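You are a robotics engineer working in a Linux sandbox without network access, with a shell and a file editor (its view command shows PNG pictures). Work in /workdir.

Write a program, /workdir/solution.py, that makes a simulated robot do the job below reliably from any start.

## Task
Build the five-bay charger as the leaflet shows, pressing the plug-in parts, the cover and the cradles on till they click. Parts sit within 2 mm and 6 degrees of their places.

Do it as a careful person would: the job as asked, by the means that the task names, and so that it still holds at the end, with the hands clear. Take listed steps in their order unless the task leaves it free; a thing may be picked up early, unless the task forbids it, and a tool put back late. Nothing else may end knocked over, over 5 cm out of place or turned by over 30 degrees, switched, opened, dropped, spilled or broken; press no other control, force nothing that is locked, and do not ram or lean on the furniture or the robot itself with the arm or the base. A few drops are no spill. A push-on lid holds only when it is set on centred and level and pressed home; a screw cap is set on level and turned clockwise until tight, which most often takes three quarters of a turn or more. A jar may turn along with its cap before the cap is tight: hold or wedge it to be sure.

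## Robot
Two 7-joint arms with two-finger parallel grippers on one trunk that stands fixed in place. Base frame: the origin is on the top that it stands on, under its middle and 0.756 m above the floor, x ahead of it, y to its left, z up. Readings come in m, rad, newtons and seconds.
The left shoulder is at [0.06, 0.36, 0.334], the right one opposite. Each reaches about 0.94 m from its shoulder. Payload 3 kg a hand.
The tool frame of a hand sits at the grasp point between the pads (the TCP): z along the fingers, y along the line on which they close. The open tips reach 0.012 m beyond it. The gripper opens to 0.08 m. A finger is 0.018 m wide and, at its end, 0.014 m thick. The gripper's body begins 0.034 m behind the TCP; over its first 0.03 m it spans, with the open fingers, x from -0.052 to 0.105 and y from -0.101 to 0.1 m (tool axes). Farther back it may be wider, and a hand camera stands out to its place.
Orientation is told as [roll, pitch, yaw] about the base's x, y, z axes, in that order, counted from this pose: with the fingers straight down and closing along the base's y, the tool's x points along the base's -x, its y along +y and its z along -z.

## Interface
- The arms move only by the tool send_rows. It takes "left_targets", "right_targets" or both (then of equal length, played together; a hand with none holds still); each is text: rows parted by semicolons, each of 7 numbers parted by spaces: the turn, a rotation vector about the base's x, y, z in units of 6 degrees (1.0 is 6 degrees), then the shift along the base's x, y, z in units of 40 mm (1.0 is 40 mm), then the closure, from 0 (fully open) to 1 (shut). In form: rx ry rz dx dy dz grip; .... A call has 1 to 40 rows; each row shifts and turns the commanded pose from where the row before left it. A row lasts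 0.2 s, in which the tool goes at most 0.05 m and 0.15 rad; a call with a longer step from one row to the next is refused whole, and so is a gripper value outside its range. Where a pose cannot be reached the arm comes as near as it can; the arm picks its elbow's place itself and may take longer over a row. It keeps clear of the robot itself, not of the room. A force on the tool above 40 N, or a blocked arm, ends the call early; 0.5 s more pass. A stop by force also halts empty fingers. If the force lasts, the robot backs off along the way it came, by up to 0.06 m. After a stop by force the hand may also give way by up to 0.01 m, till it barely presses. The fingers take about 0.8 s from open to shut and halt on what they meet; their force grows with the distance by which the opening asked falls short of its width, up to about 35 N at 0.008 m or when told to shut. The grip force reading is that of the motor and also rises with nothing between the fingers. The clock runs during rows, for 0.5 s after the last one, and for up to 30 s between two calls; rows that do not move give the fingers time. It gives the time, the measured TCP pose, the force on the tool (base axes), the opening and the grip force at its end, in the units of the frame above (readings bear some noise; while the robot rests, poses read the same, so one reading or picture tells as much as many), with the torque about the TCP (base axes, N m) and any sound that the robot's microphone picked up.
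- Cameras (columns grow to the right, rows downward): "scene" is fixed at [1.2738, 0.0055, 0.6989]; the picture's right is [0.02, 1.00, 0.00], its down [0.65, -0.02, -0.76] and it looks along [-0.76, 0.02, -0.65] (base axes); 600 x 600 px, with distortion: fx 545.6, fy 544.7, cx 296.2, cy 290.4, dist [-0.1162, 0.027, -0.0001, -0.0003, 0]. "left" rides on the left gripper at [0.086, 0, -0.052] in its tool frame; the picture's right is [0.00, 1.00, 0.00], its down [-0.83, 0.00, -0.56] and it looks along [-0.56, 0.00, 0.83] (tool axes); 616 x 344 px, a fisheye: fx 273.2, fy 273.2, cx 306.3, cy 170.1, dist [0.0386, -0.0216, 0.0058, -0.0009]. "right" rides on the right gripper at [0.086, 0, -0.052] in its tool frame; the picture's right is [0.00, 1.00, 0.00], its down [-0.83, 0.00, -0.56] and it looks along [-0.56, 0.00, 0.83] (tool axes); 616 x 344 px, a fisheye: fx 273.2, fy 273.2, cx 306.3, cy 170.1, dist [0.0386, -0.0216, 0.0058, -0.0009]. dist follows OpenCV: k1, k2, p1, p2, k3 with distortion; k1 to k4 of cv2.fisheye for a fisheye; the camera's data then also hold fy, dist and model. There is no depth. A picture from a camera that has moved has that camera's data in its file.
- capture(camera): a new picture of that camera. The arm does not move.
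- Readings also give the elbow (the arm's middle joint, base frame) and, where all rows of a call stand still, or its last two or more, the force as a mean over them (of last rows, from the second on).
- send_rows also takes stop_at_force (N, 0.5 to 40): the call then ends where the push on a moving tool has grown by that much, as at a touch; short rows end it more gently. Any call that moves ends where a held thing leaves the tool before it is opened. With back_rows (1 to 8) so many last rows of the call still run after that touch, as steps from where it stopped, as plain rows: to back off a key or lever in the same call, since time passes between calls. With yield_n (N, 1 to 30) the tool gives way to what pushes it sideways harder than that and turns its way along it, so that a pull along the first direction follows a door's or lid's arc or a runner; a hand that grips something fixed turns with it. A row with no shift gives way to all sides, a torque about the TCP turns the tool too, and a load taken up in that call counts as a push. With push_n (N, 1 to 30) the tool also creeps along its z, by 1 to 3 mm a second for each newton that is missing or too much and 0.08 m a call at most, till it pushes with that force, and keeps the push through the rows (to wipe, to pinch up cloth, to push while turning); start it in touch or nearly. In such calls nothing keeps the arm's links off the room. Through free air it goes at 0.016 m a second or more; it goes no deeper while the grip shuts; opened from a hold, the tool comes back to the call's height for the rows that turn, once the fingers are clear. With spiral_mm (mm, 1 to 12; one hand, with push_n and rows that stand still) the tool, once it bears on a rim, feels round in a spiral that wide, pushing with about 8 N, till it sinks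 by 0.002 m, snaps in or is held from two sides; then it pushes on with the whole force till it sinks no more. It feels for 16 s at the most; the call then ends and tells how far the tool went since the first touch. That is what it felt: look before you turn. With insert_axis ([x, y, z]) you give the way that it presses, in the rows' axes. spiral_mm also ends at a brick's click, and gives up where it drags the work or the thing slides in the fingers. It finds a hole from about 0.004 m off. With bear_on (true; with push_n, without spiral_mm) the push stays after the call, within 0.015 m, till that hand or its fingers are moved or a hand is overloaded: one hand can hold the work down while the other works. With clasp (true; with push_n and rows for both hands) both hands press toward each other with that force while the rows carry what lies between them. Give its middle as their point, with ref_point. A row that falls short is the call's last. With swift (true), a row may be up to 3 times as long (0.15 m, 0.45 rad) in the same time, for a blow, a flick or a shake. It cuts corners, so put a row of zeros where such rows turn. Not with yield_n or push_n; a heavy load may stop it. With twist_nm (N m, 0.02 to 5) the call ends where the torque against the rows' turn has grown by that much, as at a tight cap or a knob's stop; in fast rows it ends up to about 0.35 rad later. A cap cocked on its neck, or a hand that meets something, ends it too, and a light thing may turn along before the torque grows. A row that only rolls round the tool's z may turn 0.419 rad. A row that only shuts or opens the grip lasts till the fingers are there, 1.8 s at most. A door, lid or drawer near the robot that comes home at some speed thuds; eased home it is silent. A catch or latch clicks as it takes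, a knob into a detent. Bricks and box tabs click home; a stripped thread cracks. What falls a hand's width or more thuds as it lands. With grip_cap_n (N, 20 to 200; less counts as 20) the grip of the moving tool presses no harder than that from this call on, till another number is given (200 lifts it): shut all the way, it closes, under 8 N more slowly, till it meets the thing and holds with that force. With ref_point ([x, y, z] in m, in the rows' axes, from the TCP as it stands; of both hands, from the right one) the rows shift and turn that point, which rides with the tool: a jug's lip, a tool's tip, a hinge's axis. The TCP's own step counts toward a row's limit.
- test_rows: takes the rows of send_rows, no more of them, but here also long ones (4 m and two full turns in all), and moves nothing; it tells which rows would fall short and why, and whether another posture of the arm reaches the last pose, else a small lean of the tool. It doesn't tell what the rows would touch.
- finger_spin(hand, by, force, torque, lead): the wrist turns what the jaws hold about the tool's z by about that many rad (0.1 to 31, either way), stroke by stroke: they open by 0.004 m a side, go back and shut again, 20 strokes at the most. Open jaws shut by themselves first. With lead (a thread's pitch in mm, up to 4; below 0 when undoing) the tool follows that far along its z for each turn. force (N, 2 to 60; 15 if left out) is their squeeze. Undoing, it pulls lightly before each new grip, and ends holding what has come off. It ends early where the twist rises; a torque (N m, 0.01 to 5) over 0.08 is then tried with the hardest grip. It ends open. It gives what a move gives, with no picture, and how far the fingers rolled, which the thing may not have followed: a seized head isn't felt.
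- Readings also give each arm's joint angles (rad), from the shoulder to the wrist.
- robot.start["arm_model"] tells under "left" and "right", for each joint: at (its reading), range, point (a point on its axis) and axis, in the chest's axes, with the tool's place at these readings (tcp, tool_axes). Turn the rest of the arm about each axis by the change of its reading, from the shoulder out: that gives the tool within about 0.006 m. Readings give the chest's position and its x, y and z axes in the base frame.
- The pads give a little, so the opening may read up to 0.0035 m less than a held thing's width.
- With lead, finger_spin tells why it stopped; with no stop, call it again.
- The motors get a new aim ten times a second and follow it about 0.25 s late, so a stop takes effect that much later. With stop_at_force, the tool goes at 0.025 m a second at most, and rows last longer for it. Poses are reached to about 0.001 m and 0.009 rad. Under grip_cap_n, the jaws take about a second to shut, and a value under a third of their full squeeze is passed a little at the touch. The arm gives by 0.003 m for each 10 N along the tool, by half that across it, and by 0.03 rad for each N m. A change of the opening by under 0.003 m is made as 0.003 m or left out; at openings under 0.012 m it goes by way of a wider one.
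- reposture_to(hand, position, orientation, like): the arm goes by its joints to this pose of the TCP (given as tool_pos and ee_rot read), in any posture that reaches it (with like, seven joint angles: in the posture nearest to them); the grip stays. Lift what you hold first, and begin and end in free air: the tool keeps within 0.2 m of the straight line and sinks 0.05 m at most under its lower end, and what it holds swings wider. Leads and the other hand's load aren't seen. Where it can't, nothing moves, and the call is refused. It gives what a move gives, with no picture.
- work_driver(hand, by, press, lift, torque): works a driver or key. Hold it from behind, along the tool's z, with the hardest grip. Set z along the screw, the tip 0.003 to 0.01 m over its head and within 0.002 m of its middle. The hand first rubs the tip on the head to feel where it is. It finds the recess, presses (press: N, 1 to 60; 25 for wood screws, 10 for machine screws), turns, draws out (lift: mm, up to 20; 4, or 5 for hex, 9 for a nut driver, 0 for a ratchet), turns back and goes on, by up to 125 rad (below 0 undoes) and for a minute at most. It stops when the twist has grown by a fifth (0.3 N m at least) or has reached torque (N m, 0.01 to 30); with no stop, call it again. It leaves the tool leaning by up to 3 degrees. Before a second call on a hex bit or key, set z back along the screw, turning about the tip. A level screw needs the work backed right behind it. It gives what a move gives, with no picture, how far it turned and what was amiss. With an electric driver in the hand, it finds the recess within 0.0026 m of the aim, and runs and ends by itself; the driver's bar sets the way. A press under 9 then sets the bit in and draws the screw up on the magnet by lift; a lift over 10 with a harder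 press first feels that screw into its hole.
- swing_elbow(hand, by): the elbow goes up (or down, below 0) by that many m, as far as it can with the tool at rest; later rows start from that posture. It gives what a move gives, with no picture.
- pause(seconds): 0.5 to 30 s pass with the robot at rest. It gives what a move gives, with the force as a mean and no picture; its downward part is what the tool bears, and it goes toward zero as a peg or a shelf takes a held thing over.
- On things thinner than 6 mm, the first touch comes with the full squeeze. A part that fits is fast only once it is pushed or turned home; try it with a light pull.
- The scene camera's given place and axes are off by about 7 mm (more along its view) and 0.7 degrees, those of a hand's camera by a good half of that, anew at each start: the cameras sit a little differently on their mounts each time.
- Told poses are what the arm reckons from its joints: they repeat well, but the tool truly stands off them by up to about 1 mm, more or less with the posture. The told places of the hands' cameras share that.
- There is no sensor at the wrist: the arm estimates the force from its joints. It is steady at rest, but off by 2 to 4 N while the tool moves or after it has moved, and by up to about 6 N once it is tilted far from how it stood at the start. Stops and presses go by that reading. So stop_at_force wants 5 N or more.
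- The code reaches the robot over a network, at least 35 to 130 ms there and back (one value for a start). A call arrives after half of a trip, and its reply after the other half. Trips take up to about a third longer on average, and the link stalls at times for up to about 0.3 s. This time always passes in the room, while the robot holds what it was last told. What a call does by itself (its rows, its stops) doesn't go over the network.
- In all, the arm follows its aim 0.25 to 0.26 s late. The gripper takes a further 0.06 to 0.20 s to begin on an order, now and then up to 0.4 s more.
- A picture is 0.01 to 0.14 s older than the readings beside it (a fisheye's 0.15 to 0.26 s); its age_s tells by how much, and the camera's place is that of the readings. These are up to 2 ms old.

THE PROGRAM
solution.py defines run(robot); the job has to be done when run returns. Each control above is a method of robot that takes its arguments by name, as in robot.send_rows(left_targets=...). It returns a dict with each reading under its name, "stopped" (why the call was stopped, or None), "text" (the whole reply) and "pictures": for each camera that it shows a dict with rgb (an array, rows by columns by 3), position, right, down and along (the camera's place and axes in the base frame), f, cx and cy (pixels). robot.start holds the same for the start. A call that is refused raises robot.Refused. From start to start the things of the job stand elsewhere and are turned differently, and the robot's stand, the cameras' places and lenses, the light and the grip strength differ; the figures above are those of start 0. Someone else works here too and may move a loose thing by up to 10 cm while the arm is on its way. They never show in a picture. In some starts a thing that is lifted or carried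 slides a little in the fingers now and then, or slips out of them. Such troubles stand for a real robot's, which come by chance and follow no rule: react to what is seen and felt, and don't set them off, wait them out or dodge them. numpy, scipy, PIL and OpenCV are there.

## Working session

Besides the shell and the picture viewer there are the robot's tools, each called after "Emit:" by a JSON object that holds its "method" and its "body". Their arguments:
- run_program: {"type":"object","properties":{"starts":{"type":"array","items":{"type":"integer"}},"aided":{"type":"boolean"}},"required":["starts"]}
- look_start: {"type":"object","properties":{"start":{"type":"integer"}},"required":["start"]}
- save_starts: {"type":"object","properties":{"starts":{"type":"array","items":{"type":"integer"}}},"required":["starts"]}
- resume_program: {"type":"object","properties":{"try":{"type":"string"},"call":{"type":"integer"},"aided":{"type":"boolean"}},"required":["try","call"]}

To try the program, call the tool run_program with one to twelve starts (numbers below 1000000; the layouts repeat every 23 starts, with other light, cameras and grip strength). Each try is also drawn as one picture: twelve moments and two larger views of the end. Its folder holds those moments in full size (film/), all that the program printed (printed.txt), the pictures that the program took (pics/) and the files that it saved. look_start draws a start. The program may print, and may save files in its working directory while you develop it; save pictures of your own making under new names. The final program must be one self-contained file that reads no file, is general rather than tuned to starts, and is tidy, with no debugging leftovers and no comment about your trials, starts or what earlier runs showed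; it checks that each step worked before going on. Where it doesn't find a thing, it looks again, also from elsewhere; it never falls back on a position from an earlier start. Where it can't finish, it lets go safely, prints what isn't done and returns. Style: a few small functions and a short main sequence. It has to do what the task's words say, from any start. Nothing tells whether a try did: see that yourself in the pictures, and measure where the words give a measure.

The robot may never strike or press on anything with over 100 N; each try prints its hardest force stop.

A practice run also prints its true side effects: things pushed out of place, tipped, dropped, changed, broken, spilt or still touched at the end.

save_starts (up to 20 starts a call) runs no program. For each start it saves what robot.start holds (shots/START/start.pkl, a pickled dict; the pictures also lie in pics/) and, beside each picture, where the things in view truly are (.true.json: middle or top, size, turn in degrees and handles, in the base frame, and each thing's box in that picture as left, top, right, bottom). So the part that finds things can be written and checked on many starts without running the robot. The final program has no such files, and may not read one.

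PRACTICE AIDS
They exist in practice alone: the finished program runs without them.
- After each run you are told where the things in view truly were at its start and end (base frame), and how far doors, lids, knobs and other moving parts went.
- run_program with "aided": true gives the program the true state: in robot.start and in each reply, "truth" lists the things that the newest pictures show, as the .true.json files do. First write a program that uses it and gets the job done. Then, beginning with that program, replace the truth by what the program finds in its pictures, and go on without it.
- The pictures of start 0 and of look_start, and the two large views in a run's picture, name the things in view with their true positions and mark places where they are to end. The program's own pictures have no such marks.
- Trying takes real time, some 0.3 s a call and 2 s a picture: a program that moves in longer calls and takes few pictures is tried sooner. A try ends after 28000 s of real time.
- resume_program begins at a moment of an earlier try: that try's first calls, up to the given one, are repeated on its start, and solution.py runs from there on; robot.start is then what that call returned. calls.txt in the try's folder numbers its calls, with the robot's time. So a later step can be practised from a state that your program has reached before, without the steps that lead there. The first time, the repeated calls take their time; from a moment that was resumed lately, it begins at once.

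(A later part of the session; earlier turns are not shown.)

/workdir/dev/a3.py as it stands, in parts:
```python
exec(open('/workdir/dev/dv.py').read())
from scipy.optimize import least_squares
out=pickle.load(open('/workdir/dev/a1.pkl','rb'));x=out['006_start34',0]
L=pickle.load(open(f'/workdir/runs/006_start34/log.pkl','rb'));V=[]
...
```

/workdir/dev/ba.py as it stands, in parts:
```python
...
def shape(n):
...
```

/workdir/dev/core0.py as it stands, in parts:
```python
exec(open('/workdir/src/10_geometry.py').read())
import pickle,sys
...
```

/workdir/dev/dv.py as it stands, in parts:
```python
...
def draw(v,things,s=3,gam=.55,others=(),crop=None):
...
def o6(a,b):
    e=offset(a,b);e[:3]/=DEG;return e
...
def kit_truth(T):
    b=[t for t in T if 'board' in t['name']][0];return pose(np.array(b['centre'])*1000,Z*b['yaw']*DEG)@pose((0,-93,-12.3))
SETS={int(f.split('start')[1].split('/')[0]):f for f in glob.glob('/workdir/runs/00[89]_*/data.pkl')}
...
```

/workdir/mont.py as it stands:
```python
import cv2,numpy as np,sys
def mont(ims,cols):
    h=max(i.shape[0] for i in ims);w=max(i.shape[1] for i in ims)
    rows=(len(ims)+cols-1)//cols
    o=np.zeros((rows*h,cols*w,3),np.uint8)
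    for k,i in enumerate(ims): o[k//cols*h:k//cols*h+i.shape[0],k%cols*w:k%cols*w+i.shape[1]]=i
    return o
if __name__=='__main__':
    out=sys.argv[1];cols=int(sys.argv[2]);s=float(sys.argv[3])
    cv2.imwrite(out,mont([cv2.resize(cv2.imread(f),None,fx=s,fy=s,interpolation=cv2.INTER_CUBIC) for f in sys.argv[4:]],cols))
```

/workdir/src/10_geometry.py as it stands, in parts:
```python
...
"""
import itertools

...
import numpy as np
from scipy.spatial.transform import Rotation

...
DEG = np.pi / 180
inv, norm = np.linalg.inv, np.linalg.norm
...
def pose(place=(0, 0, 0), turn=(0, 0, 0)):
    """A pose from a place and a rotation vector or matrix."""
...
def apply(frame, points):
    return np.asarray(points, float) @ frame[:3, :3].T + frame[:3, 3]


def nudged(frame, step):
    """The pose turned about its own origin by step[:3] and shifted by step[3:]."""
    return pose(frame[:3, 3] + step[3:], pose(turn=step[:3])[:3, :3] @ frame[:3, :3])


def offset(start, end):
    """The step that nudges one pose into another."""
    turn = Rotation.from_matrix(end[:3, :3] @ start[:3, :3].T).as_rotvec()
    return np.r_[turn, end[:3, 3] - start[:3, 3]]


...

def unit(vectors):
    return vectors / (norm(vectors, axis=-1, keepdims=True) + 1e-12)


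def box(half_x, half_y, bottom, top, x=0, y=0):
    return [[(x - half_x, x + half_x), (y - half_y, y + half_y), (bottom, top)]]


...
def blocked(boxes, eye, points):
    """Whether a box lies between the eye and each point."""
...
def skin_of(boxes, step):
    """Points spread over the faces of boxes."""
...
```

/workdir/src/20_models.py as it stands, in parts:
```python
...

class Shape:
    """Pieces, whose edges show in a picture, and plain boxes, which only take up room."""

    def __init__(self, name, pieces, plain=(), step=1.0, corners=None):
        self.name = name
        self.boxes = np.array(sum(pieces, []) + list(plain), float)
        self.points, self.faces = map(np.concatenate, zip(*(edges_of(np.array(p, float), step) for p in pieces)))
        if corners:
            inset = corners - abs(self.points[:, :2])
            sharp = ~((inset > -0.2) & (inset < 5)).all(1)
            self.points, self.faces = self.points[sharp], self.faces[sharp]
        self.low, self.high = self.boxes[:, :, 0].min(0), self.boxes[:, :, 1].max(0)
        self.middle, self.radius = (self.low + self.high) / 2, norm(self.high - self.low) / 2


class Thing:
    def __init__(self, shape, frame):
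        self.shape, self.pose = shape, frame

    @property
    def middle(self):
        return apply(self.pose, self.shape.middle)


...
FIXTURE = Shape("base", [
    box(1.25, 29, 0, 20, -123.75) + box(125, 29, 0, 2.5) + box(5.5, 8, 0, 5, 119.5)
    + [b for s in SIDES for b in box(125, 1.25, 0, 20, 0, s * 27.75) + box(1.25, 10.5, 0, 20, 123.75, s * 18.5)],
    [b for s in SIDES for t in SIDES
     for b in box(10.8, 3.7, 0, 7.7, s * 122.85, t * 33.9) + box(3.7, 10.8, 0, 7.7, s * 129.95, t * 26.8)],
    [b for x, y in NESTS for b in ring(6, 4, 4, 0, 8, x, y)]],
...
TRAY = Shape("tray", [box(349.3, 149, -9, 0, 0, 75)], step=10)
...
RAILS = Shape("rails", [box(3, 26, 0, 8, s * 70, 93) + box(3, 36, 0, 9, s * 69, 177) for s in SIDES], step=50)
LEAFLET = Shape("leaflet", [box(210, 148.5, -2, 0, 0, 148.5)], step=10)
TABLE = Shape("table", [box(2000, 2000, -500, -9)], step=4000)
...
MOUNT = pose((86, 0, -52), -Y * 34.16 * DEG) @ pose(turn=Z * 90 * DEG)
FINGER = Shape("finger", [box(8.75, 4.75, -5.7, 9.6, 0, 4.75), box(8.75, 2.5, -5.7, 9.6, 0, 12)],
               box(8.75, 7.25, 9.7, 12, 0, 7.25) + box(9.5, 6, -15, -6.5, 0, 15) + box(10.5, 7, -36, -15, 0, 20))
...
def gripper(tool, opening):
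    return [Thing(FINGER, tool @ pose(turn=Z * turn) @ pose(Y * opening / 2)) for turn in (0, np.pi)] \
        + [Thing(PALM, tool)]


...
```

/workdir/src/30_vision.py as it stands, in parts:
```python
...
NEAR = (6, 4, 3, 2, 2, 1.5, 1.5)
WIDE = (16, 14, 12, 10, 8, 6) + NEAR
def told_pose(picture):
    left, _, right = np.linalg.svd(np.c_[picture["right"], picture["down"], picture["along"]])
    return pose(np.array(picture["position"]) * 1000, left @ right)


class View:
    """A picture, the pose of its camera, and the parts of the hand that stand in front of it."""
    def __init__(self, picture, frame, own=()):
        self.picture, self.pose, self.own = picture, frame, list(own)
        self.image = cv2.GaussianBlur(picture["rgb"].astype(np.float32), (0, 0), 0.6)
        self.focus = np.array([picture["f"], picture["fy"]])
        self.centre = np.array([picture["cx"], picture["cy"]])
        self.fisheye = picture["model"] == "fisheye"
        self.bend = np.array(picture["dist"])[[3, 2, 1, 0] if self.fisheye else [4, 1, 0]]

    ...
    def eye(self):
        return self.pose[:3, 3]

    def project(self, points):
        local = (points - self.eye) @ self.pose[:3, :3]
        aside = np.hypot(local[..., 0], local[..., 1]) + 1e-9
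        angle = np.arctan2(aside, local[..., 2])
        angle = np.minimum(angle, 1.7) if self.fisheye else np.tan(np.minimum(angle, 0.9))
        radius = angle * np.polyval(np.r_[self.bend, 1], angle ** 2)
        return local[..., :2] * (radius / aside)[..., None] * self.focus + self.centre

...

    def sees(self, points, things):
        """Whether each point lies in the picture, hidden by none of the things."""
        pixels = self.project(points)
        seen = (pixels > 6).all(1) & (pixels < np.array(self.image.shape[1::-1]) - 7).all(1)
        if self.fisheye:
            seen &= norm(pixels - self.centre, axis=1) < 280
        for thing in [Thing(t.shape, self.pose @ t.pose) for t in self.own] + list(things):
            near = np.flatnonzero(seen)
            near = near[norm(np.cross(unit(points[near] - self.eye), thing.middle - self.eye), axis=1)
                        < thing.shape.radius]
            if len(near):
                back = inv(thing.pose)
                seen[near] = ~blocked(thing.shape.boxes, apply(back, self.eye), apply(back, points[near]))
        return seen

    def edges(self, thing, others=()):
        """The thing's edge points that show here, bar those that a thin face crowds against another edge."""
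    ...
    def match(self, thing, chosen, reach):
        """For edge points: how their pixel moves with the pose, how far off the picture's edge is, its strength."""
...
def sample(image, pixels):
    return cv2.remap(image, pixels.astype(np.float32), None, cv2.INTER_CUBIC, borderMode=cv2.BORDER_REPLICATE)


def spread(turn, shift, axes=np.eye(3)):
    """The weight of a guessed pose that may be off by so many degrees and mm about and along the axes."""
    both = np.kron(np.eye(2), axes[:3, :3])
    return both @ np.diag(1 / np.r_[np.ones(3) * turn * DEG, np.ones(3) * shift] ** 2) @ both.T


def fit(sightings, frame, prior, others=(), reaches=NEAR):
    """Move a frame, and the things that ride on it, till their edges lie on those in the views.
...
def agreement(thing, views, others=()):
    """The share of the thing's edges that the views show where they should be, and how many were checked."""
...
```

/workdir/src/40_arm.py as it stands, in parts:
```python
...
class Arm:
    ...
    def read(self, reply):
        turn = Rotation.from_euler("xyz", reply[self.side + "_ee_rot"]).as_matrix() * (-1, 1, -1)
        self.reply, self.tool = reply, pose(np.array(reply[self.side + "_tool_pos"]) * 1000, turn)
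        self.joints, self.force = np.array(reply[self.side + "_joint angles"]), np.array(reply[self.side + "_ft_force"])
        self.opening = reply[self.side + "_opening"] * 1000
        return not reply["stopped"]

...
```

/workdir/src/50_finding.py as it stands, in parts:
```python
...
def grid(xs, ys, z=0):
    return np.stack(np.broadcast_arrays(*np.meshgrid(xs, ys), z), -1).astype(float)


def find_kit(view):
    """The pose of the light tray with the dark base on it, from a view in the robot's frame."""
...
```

```bash
cd /workdir && python3 - <<'E'
p='/workdir/src/20_models.py';s=open(p).read()
s=s.replace('''

class Thing:''','''
    @functools.cached_property
    def outlines(self):
        """For each of the SIGHTS, 60 of the edge points that show from there."""
        shown = [np.flatnonzero(~blocked(self.boxes, self.middle + sight * 8 * self.radius, self.points))
                 for sight in SIGHTS]
        return np.array([points[np.linspace(0, len(points) - 1, 60).astype(int)] for points in shown])


class Thing:''').replace('''class Shape:''','''SIGHTS = unit(skin_of(np.array(box(3, 3, -3, 3)), 1.2))


class Shape:''')
open(p,'w').write(s)
p='/workdir/src/10_geometry.py';s=open(p).read()
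s=s.replace("import itertools","import functools\nimport itertools").replace("from scipy.spatial.t","from scipy.optimize import least_squares\nfrom scipy.spatial.t")
open(p,'w').write(s)
p='/workdir/src/30_vision.py';s=open(p).read()
s=s.replace('''self.picture, self.pose, self.own = picture, frame, list(own)''','''self.picture, self.pose, self.own, self.grains = picture, frame, list(own), {}''')
s=s.replace('''    def sees(self''','''    def grain(self, blur):
        """At each pixel, the doubled angle across an edge as a complex number, of size near 1 if the edge is clear."""
        blur = 1.5 ** max(-1, round(np.log(blur) / np.log(1.5)))
        if blur not in self.grains:
            image = cv2.GaussianBlur(self.image, (0, 0), blur)
            down, right = np.gradient(image * (1 + blur), axis=(0, 1))
            doubled = (right + 1j * down) ** 2
            self.grains[blur] = doubled.sum(2) / (abs(doubled).sum(2) + (4 + 0.1 * image.mean(2)) ** 2)
        return self.grains[blur]

    def sees(self''')
s+='''

def likeness(shape, frames, shifts, views, blur):
    """A quick score for the shape in each of the frames, moved by each of that frame's shifts."""
    total = 0
    for view in views:
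        sight = view.eye - frames[:, :3, 3] - frames[:, :3, :3] @ shape.middle
        chosen = shape.outlines[(np.einsum("na,nab->nb", sight, frames[:, :3, :3]) @ SIGHTS.T).argmax(1)]
        pixels, slope = view.slope(shape.points[chosen] @ frames[:, :3, :3].mT + frames[:, None, :3, 3])
        ways = np.cross(shape.faces[:, 0], shape.faces[:, 1])[chosen] @ frames[:, :3, :3].mT
        along = (unit(np.einsum("npia,npa->npi", slope, ways)) @ (1, -1j)).astype(np.complex64)
        grain = np.pad(view.grain(blur * view.focus[0] / norm(sight[0])), 1)
        column, row = (np.clip(pixels[:, None, :, i] + shifts @ slope[:, :, i].mT + 1.5, 0, grain.shape[1 - i] - 1)
                       .astype(int) for i in (0, 1))
        total = total - (grain[row, column] @ along[..., None] ** 2)[..., 0].real / chosen.shape[1]
    return total / len(views)


def likeliest(shape, frames, shifts, views, blur, count=1):
    """The best few of those poses, no two of them turned nearly alike."""
    shifts = np.broadcast_to(shifts, (len(frames), *shifts.shape[-2:]))
    scores = np.concatenate([likeness(shape, frames[n:n + 50], shifts[n:n + 50], views, blur)
                             for n in range(0, len(frames), 50)])
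    found = []
    for n in np.argsort(-scores.max(1)):
        if len(found) < count and all(norm(offset(frames[n], other)[:3]) > 20 * DEG for other in found):
            found.append(pose(shifts[n, scores[n].argmax()]) @ frames[n])
    return found
'''
open(p,'w').write(s)
E
cat > /tmp/t.py <<'E'
exec(open('/workdir/dev/dv.py').read())
ims=[]
for s,f in sorted(SETS.items()):
    T,D=pickle.load(open(f,'rb'));K=kit_truth(T)
    V=[]
    v=View(D[0][2],told_pose(D[0][2]));sc,k=find_kit(v);v.pose=inv(k)@v.pose;V.append(v)
    v=View(D[2][2],inv(K)@D[2][3]@MOUNT,gripper(inv(MOUNT),80));k,_=fit([(v,Thing(x,np.eye(4))) for x in (FIXTURE,TRAY)],np.eye(4),spread(.3,6),reaches=WIDE[3:]);v.pose=inv(k)@v.pose;V.append(v)
    t=time.time()
    fr=np.array([pose((0,y,-9),Z*a*DEG)@pose(turn=X*61*DEG) for a in range(-24,25,2) for y in range(200,420,40)])
    L=likeliest(LEAFLET,fr,grid(np.arange(-120,121,6),np.arange(-20,21,5)).reshape(-1,3),V,6)[0]
    th=Thing(LEAFLET,L);L2,_=fit([(v,th) for v in V],L,spread(4,(20,20,3)),reaches=WIDE[3:]);th=Thing(LEAFLET,L2)
    print(s,'%.1fs'%(time.time()-t),L2[:3,3],Rotation.from_matrix(L2[:3,:3]).as_euler('xyz',True),[np.round(agreement(th,[v]),2) for v in V])
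    if s in(2,4,8,9): ims+=[draw(V[0],[th],2)[100:800,560:],draw(V[1],[th],3)[:700,1208:]]
cv2.imwrite('v/a.png',cv2.resize(mont(ims,4),None,fx=.75,fy=.75))
E
python3 /tmp/t.py
```

```text
2 0.1s [-20.67 242.84  -7.52] [60.32 -0.06 -0.22] [array([  0.66, 131.  ]), array([  0.8, 143. ])]
3 0.1s [ 65.03 245.93  -4.53] [59.24 -0.03  1.79] [array([  0.72, 136.  ]), array([  0.6, 146. ])]
4 0.1s [ 25.92 255.58  -7.26] [60.23 -0.12 -1.82] [array([  0.8, 144. ]), array([  0.81, 146.  ])]
5 0.1s [  6.19 261.1   -5.91] [60.71  0.08  2.81] [array([  0.73, 146.  ]), array([  0.8, 146. ])]
6 0.1s [ -2.4  260.57 -10.76] [59.98  0.9   0.66] [array([  0.75, 146.  ]), array([  0.53, 146.  ])]
8 0.1s [ 24.17 257.87  -5.9 ] [60.38  0.03 -2.76] [array([  0.63, 138.  ]), array([  0.81, 146.  ])]
9 0.1s [-35.23 246.59  -5.2 ] [59.95 -0.07  1.04] [array([  0.67, 146.  ]), array([  0.73, 146.  ])]
13 0.1s [  2.24 256.58   0.13] [58.05 -0.08 -1.58] [array([  0.8, 122. ]), array([  0.62, 143.  ])]
14 0.1s [ -5.71 253.13  -6.58] [60.13 -0.16  1.15] [array([  0.8, 125. ]), array([  0.83, 146.  ])]
17 0.1s [-29.02 244.19  -0.52] [57.84  0.12 -0.69] [array([  0.61, 146.  ]), array([  0.9, 145. ])]
```

View /workdir/v/a.png

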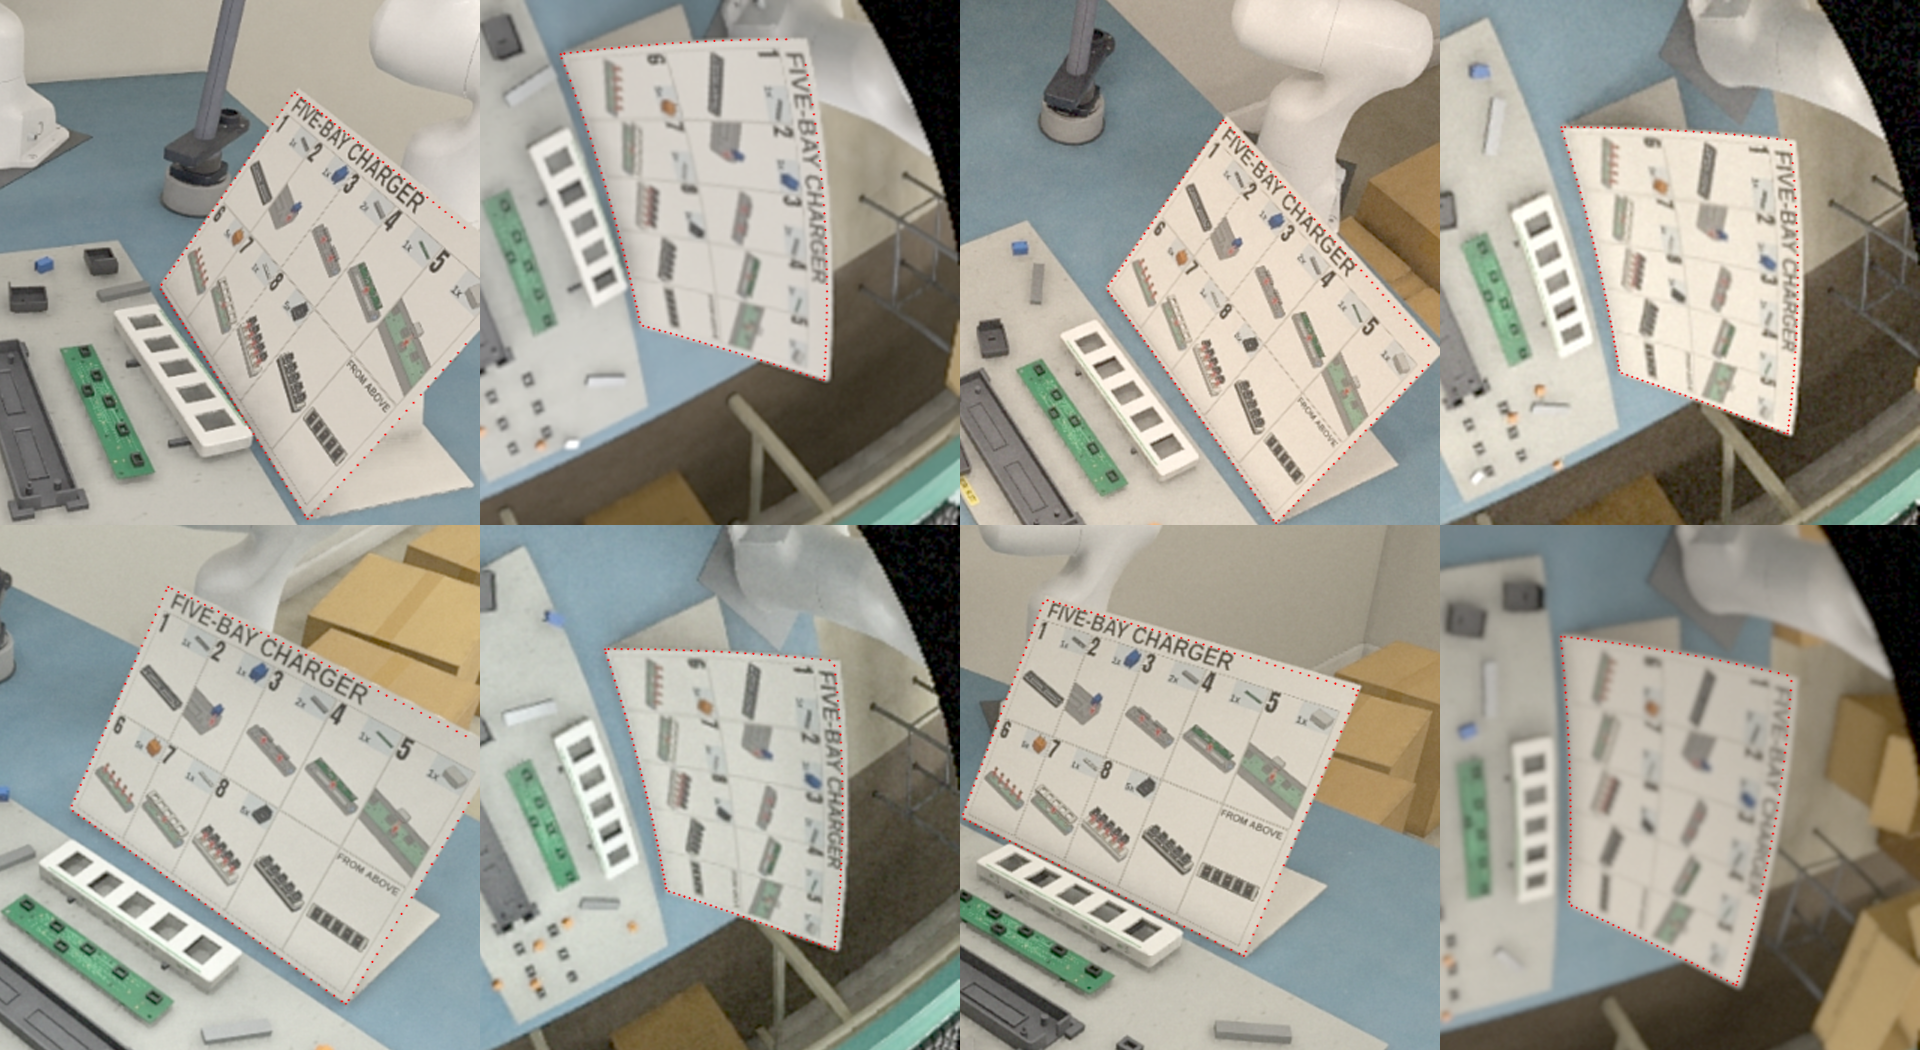

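```bash
cd /workdir && sed -i 's/box(210, 148.5, -2, 0, 0, 148.5)/box(210, 152, -2, 0, 0, 152)/' src/20_models.py && cat >> src/50_finding.py <<'E'


def find_leaflet(view):
    frames = np.array([pose((0, y, TABLE.high[2]), Z * turn * DEG) @ pose(turn=X * 60 * DEG)
                       for turn in range(-24, 25, 2) for y in range(200, 420, 40)])
    shifts = grid(np.arange(-150, 151, 6), np.arange(-20, 21, 5)).reshape(-1, 3)
    leaflet = Thing(LEAFLET, likeliest(LEAFLET, frames, shifts, [view], 6)[0])
    leaflet.pose, _ = fit([(view, leaflet)], leaflet.pose, spread((0.3, 0.3, 3), (20, 20, 1)), reaches=WIDE[3:])
    return agreement(leaflet, [view])[0], leaflet


def find_tcp(views):
    """Where the point between the fingers lies in the frame of the camera that took the views."""
    views = [(View(view.picture, np.eye(4)), view.own) for view in views]
    shifts = np.array(list(itertools.product(np.arange(-12, 12.1, 1.5), repeat=3)))
    scores = sum(likeness(FINGER, finger.pose[None], shifts[None], [view], 1.2) for view, own in views for finger in own[:2])
    shift = pose(shifts[scores.argmax()])
    fingers = [(view, Thing(FINGER, shift @ finger.pose)) for view, own in views for finger in own[:2]]
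    return fit(fingers, shift @ inv(MOUNT), spread(0.05, 3))[0][:3, 3]


def find_mount(views, tools, kit):
    """The true place of a hand camera on its tool, and of the kit, from views of the fixture and the fingers."""
    tcp, cameras = find_tcp(views), []
    shifts = np.array(list(itertools.product(np.arange(-44, 45, 4.0), repeat=3)))
    guess = likeliest(FIXTURE, np.eye(4)[None], shifts, views, 4)[0]
    for view in views:
        frame, _ = fit([(view, Thing(shape, guess)) for shape in (FIXTURE, TRAY)], guess, spread(1, 5), reaches=WIDE[2:])
        cameras.append(inv(frame) @ view.pose)

    def misfit(steps):
        place, mount = nudged(kit, np.r_[0, 0, steps[:4]]), nudged(MOUNT, steps[4:])
        misses = [offset(tool @ mount, place @ camera) * (300, 300, 300, 1, 1, 1) for tool, camera in zip(tools, cameras)]
        return np.r_[np.ravel(misses), 10 * apply(mount, tcp)]

    steps = least_squares(misfit, np.zeros(10), loss="soft_l1", f_scale=0.5, x_scale="jac").x
    return nudged(MOUNT, steps[4:]), nudged(kit, np.r_[0, 0, steps[:4]]), np.median(abs(misfit(steps)))
E
python3 - <<'E'
p='/workdir/src/10_geometry.py';s=open(p).read()
s=s.replace('''def unit(''','''def levelled(frame):
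    return pose(frame[:3, 3], Z * np.arctan2(frame[1, 0], frame[0, 0]))


def unit(''')
open(p,'w').write(s)
E
cat > /tmp/t.py <<'E'
exec(open('/workdir/dev/dv.py').read())
out={}
for s,f in sorted(SETS.items()):
    T,D=pickle.load(open(f,'rb'));K=kit_truth(T)
    v=View(D[0][2],told_pose(D[0][2]));sc,k0=find_kit(v);k=levelled(k0)
    mk=lambda d:View(d[2],inv(k)@d[3]@MOUNT,gripper(inv(MOUNT),d[4]))
    C=D[3:6]+[d for d in D if d[0]=='kit']
    t=time.time();M,k2,e=find_mount([mk(d) for d in C],[d[3] for d in C],k)
    print(s,'%.1fs %.2f'%(time.time()-t,e),o6(MOUNT,M),o6(K,k2),[find_tcp([mk(d)])-inv(M)[:3,3] for d in D if d[0]=='finger'][:2])
    C=[d for d in D if d[0] in('kit','survey') and d[1]=='left']
    M,k2,e=find_mount([mk(d) for d in C],[d[3] for d in C],k);print('   all %.2f'%e,o6(MOUNT,M),o6(K,k2))
    out[s]=(M,k2,k0)
pickle.dump(out,open('dev/cal.pkl','wb'))
E
python3 /tmp/t.py
```

```text
2 0.8s 0.39 [-0.49 -0.3   0.16  0.89  1.91 -3.25] [0.   0.   0.05 0.16 0.56 1.01] [array([0.29, 0.77, 0.72]), array([-0.05,  0.87,  0.65])]
   all 0.70 [-0.33 -0.24  0.34  0.77  2.3  -3.3 ] [ 0.    0.   -0.13 -0.25  0.44  1.14]
3 0.7s 0.68 [-0.11 -0.01  0.08 -3.39  0.06  6.41] [ 0.    0.   -0.46 -1.9  -0.99 -0.03] [array([ 0.03,  0.17, -0.  ]), array([ 0.01,  0.2 , -0.19])]
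   all 0.72 [-0.08 -0.12 -0.12 -3.32 -0.18  6.56] [ 0.    0.   -0.29 -0.14 -0.55  0.33]
4 0.7s 0.41 [-0.78 -0.06 -0.23 -3.06 -4.69  3.78] [ 0.    0.    0.05  0.36 -1.23  0.32] [array([-0.01,  0.22,  0.49]), array([-0.05,  0.51,  0.31])]
   all 0.49 [-0.71 -0.13 -0.13 -3.   -4.49  3.86] [ 0.    0.   -0.07  0.46 -1.27  0.42]
5 0.7s 0.44 [-0.44  0.1   0.17 -3.96 -0.63 -3.55] [ 0.    0.    0.32  0.3  -0.62  1.1 ] [array([-0.12,  0.24,  0.  ]), array([-0.02,  0.74, -0.1 ])]
   all 0.63 [-0.32 -0.17  0.15 -3.75 -0.56 -3.21] [ 0.    0.    0.28  0.6  -1.05  1.45]
6 0.6s 0.28 [-0.08 -0.06 -0.04 -6.13 -0.04  4.7 ] [ 0.    0.   -0.16 -0.42 -0.26 -0.52] [array([-0.07,  0.36,  0.45]), array([ 0.07,  0.38, -0.26])]
   all 0.54 [-0.07 -0.16 -0.05 -6.07 -0.06  4.96] [ 0.    0.   -0.22 -0.55 -0.55 -0.53]
8 0.7s 0.46 [-0.24  0.05  0.15 -1.22 -1.27  5.06] [ 0.    0.   -0.11 -0.25 -0.09  0.29] [array([-0.05, -0.08,  0.32]), array([-0.03,  0.53,  0.09])]
   all 0.47 [-0.19 -0.07  0.11 -1.15 -1.28  5.21] [ 0.    0.   -0.11 -0.01 -0.52  0.77]
9 0.7s 2.92 [ 0.02 -0.02  0.97 -0.3   9.59 -0.43] [ 0.    0.   -0.8  -4.44 -7.19 -2.98] [array([ 0.09,  0.3 , -0.69]), array([-0.04,  0.78,  0.16])]
   all 1.96 [-0.57  0.1   0.23 -0.26  3.86 -0.69] [  0.     0.    -0.02 -16.58  -6.93  -0.12]
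13 0.7s 0.43 [-0.14  0.08 -0.09 -1.25 -2.72 -4.03] [ 0.    0.    0.06 -0.06 -1.54  1.33] [array([-0.57,  1.1 ,  1.3 ]), array([-0.2,  0.8,  0.2])]
   all 0.74 [-0.07  0.    0.37 -1.18 -1.98 -3.91] [ 0.    0.   -0.42 -0.26 -1.66  1.63]
14 0.6s 0.85 [-0.06 -0.42 -0.19  4.09  1.25 -0.14] [ 0.    0.    0.33  0.84 -0.47  0.92] [array([-0.01,  0.41, -0.01]), array([-0.07,  0.49, -0.07])]
   all 0.69 [-0.31 -0.34  0.13  4.03  1.53 -0.26] [ 0.    0.    0.02  0.79 -0.24  1.62]
17 0.7s 1.09 [-0.05  0.26  0.5  -0.47  0.61 -1.19] [ 0.    0.   -0.39 -1.2   0.47  0.09] [array([ 0.  , -0.07,  0.39]), array([ 0.02,  0.78, -0.1 ])]
   all 0.85 [ 0.16 -0.29 -0.26  0.1  -0.31 -0.19] [ 0.    0.    0.22 -0.3   0.66  0.52]
```

```bash
cd /workdir && cat > /tmp/t.py <<'E'
exec(open('/workdir/dev/dv.py').read())
ims=[];fi=[]
for s in (9,17,14,13):
    T,D=pickle.load(open(SETS[s],'rb'));K=kit_truth(T)
    v=View(D[0][2],told_pose(D[0][2]));sc,k0=find_kit(v);k=levelled(k0)
    mk=lambda d:View(d[2],inv(k)@d[3]@MOUNT,gripper(inv(MOUNT),d[4]))
    C=D[3:6]+[d for d in D if d[0]=='kit'];V=[mk(d) for d in C]
    shifts = np.array(list(itertools.product(np.arange(-44, 45, 4.0), repeat=3)))
    g = likeliest(FIXTURE, np.eye(4)[None], shifts, V, 4)[0];print(s,o6(inv(k)@K,g))
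    tcp=find_tcp(V);M=inv(pose(tcp,MOUNT[:3,:3].T))
    for i,v in enumerate(V):
        f,_=fit([(v, Thing(shape, g)) for shape in (FIXTURE, TRAY)], g, spread(1, 5), reaches=WIDE[2:])
        print('  ',o6(inv(K)@C[i][3]@M,inv(f)@v.pose),np.round([agreement(Thing(x,f),[v]) for x in (FIXTURE,TRAY)],2).ravel())
        if i in(0,4) and s in (9,17): ims.append(draw(v,[Thing(x,f) for x in (FIXTURE,TRAY)],1.5))
    for d in [d for d in D if d[0]=='finger'][1:]:
        v=View(d[2],np.eye(4));G=gripper(inv(M),d[4]);fi.append(draw(v,G[:2],3,crop=(G[0].pose[:3,3],115)))
cv2.imwrite('v/a.png',mont([mont(ims,2),mont(fi,8)],1)[:1262])
E
python3 /tmp/t.py
```

```text
9 [  0.     0.     0.72 -12.95  -1.47  -2.62]
   [-0.13  0.05 -0.58  3.98  1.53 -0.92] [  0.62 810.     0.68 111.  ]
   [-0.24 -0.29 -0.23 -0.24  0.93 -0.35] [  0.66 821.     0.66  91.  ]
   [-0.39 -0.31 -0.18  0.18  3.18 -1.34] [  0.63 779.     0.72 112.  ]
   [-2.15  0.01 -0.2  15.29 12.23  8.66] [  0.3  365.     0.33  56.  ]
   [ 0.11 -0.52 -1.26 15.88  5.56  6.58] [  0.21 290.     0.28  65.  ]
   [ 0.31 -0.78  0.76 10.7   3.69  5.98] [  0.24 287.     0.36  61.  ]
17 [ 0.    0.    0.4  -1.44 -0.08 -5.71]
   [-0.39  0.23 -0.18  2.32  1.63 -1.46] [  0.62 795.     0.6  112.  ]
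   [-0.18  0.02  0.04 -0.29 -0.36 -1.05] [  0.66 809.     0.67  87.  ]
   [ 1.51  0.37 -0.18  1.33 -4.94  6.48] [  0.59 785.     0.63 113.  ]
   [ 0.26  0.07 -0.06 -0.41 -0.39  1.15] [  0.67 686.     0.67  51.  ]
   [ 0.21 -0.02  0.08  0.53 -0.78 -1.24] [  0.76 617.     0.77  55.  ]
   [ 1.36  0.87 -0.51  3.86 -0.6   4.57] [  0.5  605.     0.75  59.  ]
14 [ 0.    0.   -0.15 -4.81  1.21 -3.08]
   [-0.42 -0.15 -0.34  1.98  2.86 -2.43] [  0.69 800.     0.69 112.  ]
   [-0.24 -0.49 -0.13 -0.5   0.88 -1.59] [  0.76 810.     0.8   92.  ]
   [-0.61 -0.74 -0.17 -0.92  2.78 -2.75] [  0.76 777.     0.77 112.  ]
   [-0.69  0.59 -0.05  2.73 -0.16  1.4 ] [  0.84 337.     0.43  72.  ]
   [ 0.39  0.4  -0.14 -0.63 -0.27 -1.67] [  0.87 280.     0.61  59.  ]
   [-0.1  -1.11  0.39 -4.72  2.17  4.36] [  0.65 262.     0.37  61.  ]
13 [ 0.    0.   -0.78  1.22  3.15 -8.45]
   [-0.09  0.11 -0.24  2.24  2.97 -1.48] [  0.63 801.     0.7  112.  ]
   [-0.05 -0.1   0.04  0.7   1.58 -0.98] [  0.66 808.     0.72  92.  ]
   [-0.32 -0.2   0.04  0.55  1.51 -2.07] [  0.67 779.     0.74 108.  ]
   [ 0.43  0.01 -0.07 -0.09  1.14 -0.02] [  0.68 690.     0.83  53.  ]
   [ 0.35 -0.14  0.11  1.32  0.58 -1.17] [  0.81 626.     0.81  56.  ]
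   [ 0.33 -0.22  0.12  0.17 -0.49 -1.28] [  0.74 605.     0.69  60.  ]
```

View /workdir/v/a.png

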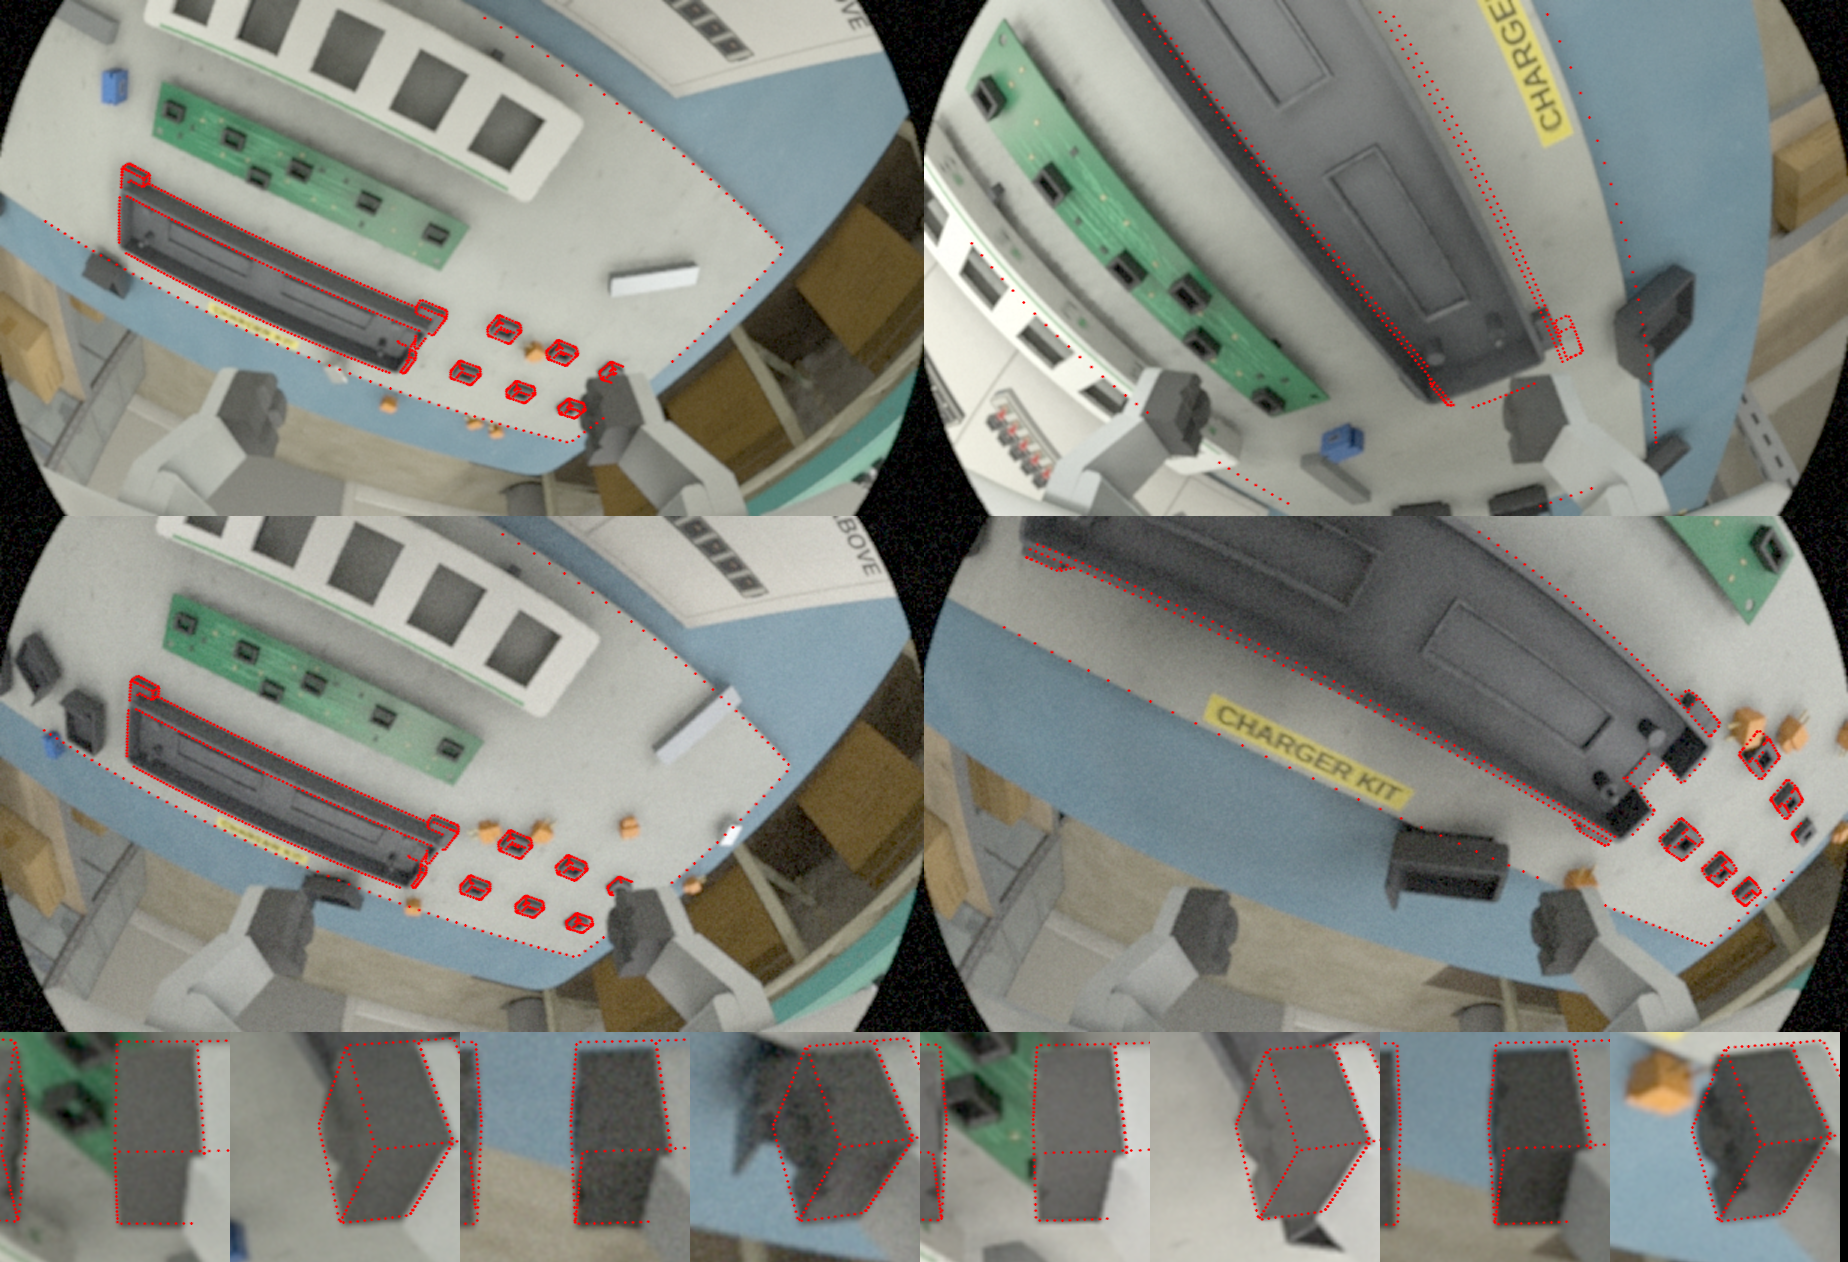

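```bash
cd /workdir && python3 - <<'E'
p='/workdir/src/50_finding.py';s=open(p).read()
s=s[:s.index('def find_mount')]+'''def find_mount(views, tools, kit):
    """The true place of a hand camera on its tool, and of the kit, from views of the fixture and the fingers."""
    tcp = find_tcp(views)
    mount = inv(pose(tcp, MOUNT[:3, :3].T))
    for view, tool in zip(views, tools):
        view.pose = inv(kit) @ tool @ mount
    turns = np.array([pose(turn=Z * turn * DEG) for turn in range(-2, 3)])
    shifts = np.array(list(itertools.product(np.arange(-44, 45, 4.0), repeat=3)))
    scores = sum(likeness(shape, turns, shifts, views, 4) for shape in (FIXTURE, TRAY))
    turn, shift = np.unravel_index(scores.argmax(), scores.shape)
    kit = kit @ pose(shifts[shift]) @ turns[turn]

    def misfit(steps):
        place, camera = nudged(kit, np.r_[0, 0, steps[:4]]), nudged(mount, steps[4:])
        misses = [root @ offset(seen, view.pose @ inv(tool @ camera) @ place)
                  for view, tool, (seen, root) in zip(views, tools, fits)]
        return np.r_[np.ravel(misses), 10 * apply(camera, tcp)]

    for reaches in (WIDE[3:], NEAR, NEAR[2:]):
        fits = []
        for view, tool in zip(views, tools):
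            view.pose = inv(kit) @ tool @ mount
            seen, weight = fit([(view, Thing(shape, np.eye(4))) for shape in (FIXTURE, TRAY)], np.eye(4),
                               spread(0.3, 2), reaches=reaches)
            fits.append((seen, np.linalg.cholesky(inv(inv(weight + spread(90, 900)) + inv(spread(0.1, 0.5)))).T))
        steps = least_squares(misfit, np.zeros(10), loss="soft_l1", x_scale="jac").x
        kit, mount = nudged(kit, np.r_[0, 0, steps[:4]]), nudged(mount, steps[4:])
    return mount, kit, misfit(np.zeros(10)).std()
'''
open(p,'w').write(s)
E
cat > /tmp/t.py <<'E'
exec(open('/workdir/dev/dv.py').read())
out={}
for s,f in sorted(SETS.items()):
    T,D=pickle.load(open(f,'rb'));K=kit_truth(T)
    v=View(D[0][2],told_pose(D[0][2]));sc,k0=find_kit(v);k=levelled(k0)
    mk=lambda d:View(d[2],inv(k)@d[3]@MOUNT,gripper(inv(MOUNT),d[4]))
    C=D[3:6]+[d for d in D if d[0]=='kit']
    t=time.time();M,k2,e=find_mount([mk(d) for d in C],[d[3] for d in C],k)
    print(s,'%.1fs %.2f'%(time.time()-t,e),o6(MOUNT,M),o6(K,k2)[2:])
    C=[d for d in D if d[0] in('kit','survey') and d[1]=='left'];V=[mk(d) for d in C]
    M,k2,e=find_mount(V,[d[3] for d in C],k);print('   all %.2f'%e,o6(MOUNT,M),o6(K,k2)[2:],end=' bias ')
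    out[s]=(M,k2,k0)
    # edge bias toward dark side for several gammas
    for g in (1,1.5,2.2):
        B=[]
        for v in V[:3]+V[-3:]:
            v.image=cv2.GaussianBlur((180*(v.picture['rgb']/180.)**g).astype(np.float32),(0,0),.6)
            F,_=fit([(v,Thing(x,np.eye(4))) for x in (FIXTURE,TRAY)],np.eye(4),spread(.1,.7));th=Thing(FIXTURE,F);c=v.edges(th)
            P,pull,miss,st=v.match(th,c,2.5);n=pull/(pull**2).sum(1)[:,None]*3
            d=(sample(v.image,v.project(P+n)[None])-sample(v.image,v.project(P-n)[None]))[0].mean(1)
            B+=list((miss*np.sign(d))[(abs(d)>40)&(st>.5)])
        print('%.2f'%np.median(B),end=' ')
    print()
pickle.dump(out,open('dev/cal.pkl','wb'))
E
python3 /tmp/t.py
```

```text
2 1.6s 0.79 [-0.39 -0.33  0.09  0.91  1.9  -3.2 ] [0.12 0.14 0.56 0.89]
   all 0.94 [-0.33 -0.45  0.05  0.99  1.88 -2.97] [0.15 0.22 0.33 1.01] bias -0.28 -0.14 0.02 
3 1.4s 0.93 [-0.12 -0.08  0.19 -3.35  0.25  6.5 ] [-0.59 -0.43 -0.6   0.19]
   all 0.89 [-0.12 -0.04 -0.09 -3.42 -0.05  6.44] [-0.32 -0.05 -0.37  0.55] bias -0.13 -0.06 0.01 
4 1.4s 0.61 [-0.78 -0.1  -0.11 -3.01 -4.51  3.83] [-0.11  0.17 -0.84  0.34]
   all 0.72 [-0.72 -0.16 -0.14 -2.98 -4.53  3.91] [-0.08  0.36 -1.    0.46] bias -0.12 -0.05 0.02 
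5 1.3s 0.86 [-0.4  -0.13  0.27 -3.74 -0.44 -3.22] [ 0.18  0.49 -0.54  0.97]
   all 0.86 [-0.35 -0.2   0.26 -3.7  -0.42 -3.17] [ 0.18  0.48 -0.86  1.21] bias -0.35 -0.20 0.01 
6 1.3s 0.58 [-0.09 -0.11  0.05 -6.08  0.09  4.76] [-0.29 -0.84  0.02 -0.39]
   all 0.65 [-0.02 -0.17  0.02 -6.06  0.08  4.97] [-0.27 -0.83 -0.41 -0.41] bias -0.08 -0.03 0.03 
8 1.3s 0.71 [-0.15  0.02  0.09 -1.2  -1.27  5.1 ] [-0.03 -0.38 -0.22  0.36]
   all 0.75 [-0.16 -0.06  0.12 -1.17 -1.24  5.2 ] [-0.1  -0.15 -0.44  0.63] bias -0.30 -0.16 0.01 
9 1.3s 1.14 [-0.12 -0.17 -0.23  0.02  7.74 -0.23] [ 0.47  0.21 -0.33  0.17]
   all 1.08 [-0.17 -0.11 -0.13 -0.08  7.81 -0.3 ] [0.37 0.3  0.05 0.43] bias -0.38 -0.23 -0.04 
13 1.4s 0.78 [-0.14  0.04  0.49 -1.19 -1.86 -3.97] [-0.53 -0.48 -1.53  1.11]
   all 1.01 [-0.12 -0.09  0.34 -1.1  -2.08 -3.77] [-0.4  -0.13 -1.67  1.37] bias -0.33 -0.18 -0.00 
14 1.4s 0.97 [-0.29 -0.43  0.15  4.1   1.6  -0.13] [-0.01  0.45 -0.5   0.79]
   all 1.01 [-0.31 -0.47  0.08  4.14  1.56 -0.07] [ 0.08  0.7  -0.26  1.2 ] bias -0.26 -0.14 -0.02 
17 1.4s 0.89 [ 0.07 -0.11  0.   -0.12 -0.02 -0.63] [-0.02 -0.28  0.08  0.82]
   all 1.16 [ 0.11 -0.18 -0.09  0.02 -0.03 -0.33] [ 0.03 -0.2   0.15  0.87] bias -0.37 -0.20 -0.01 
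```

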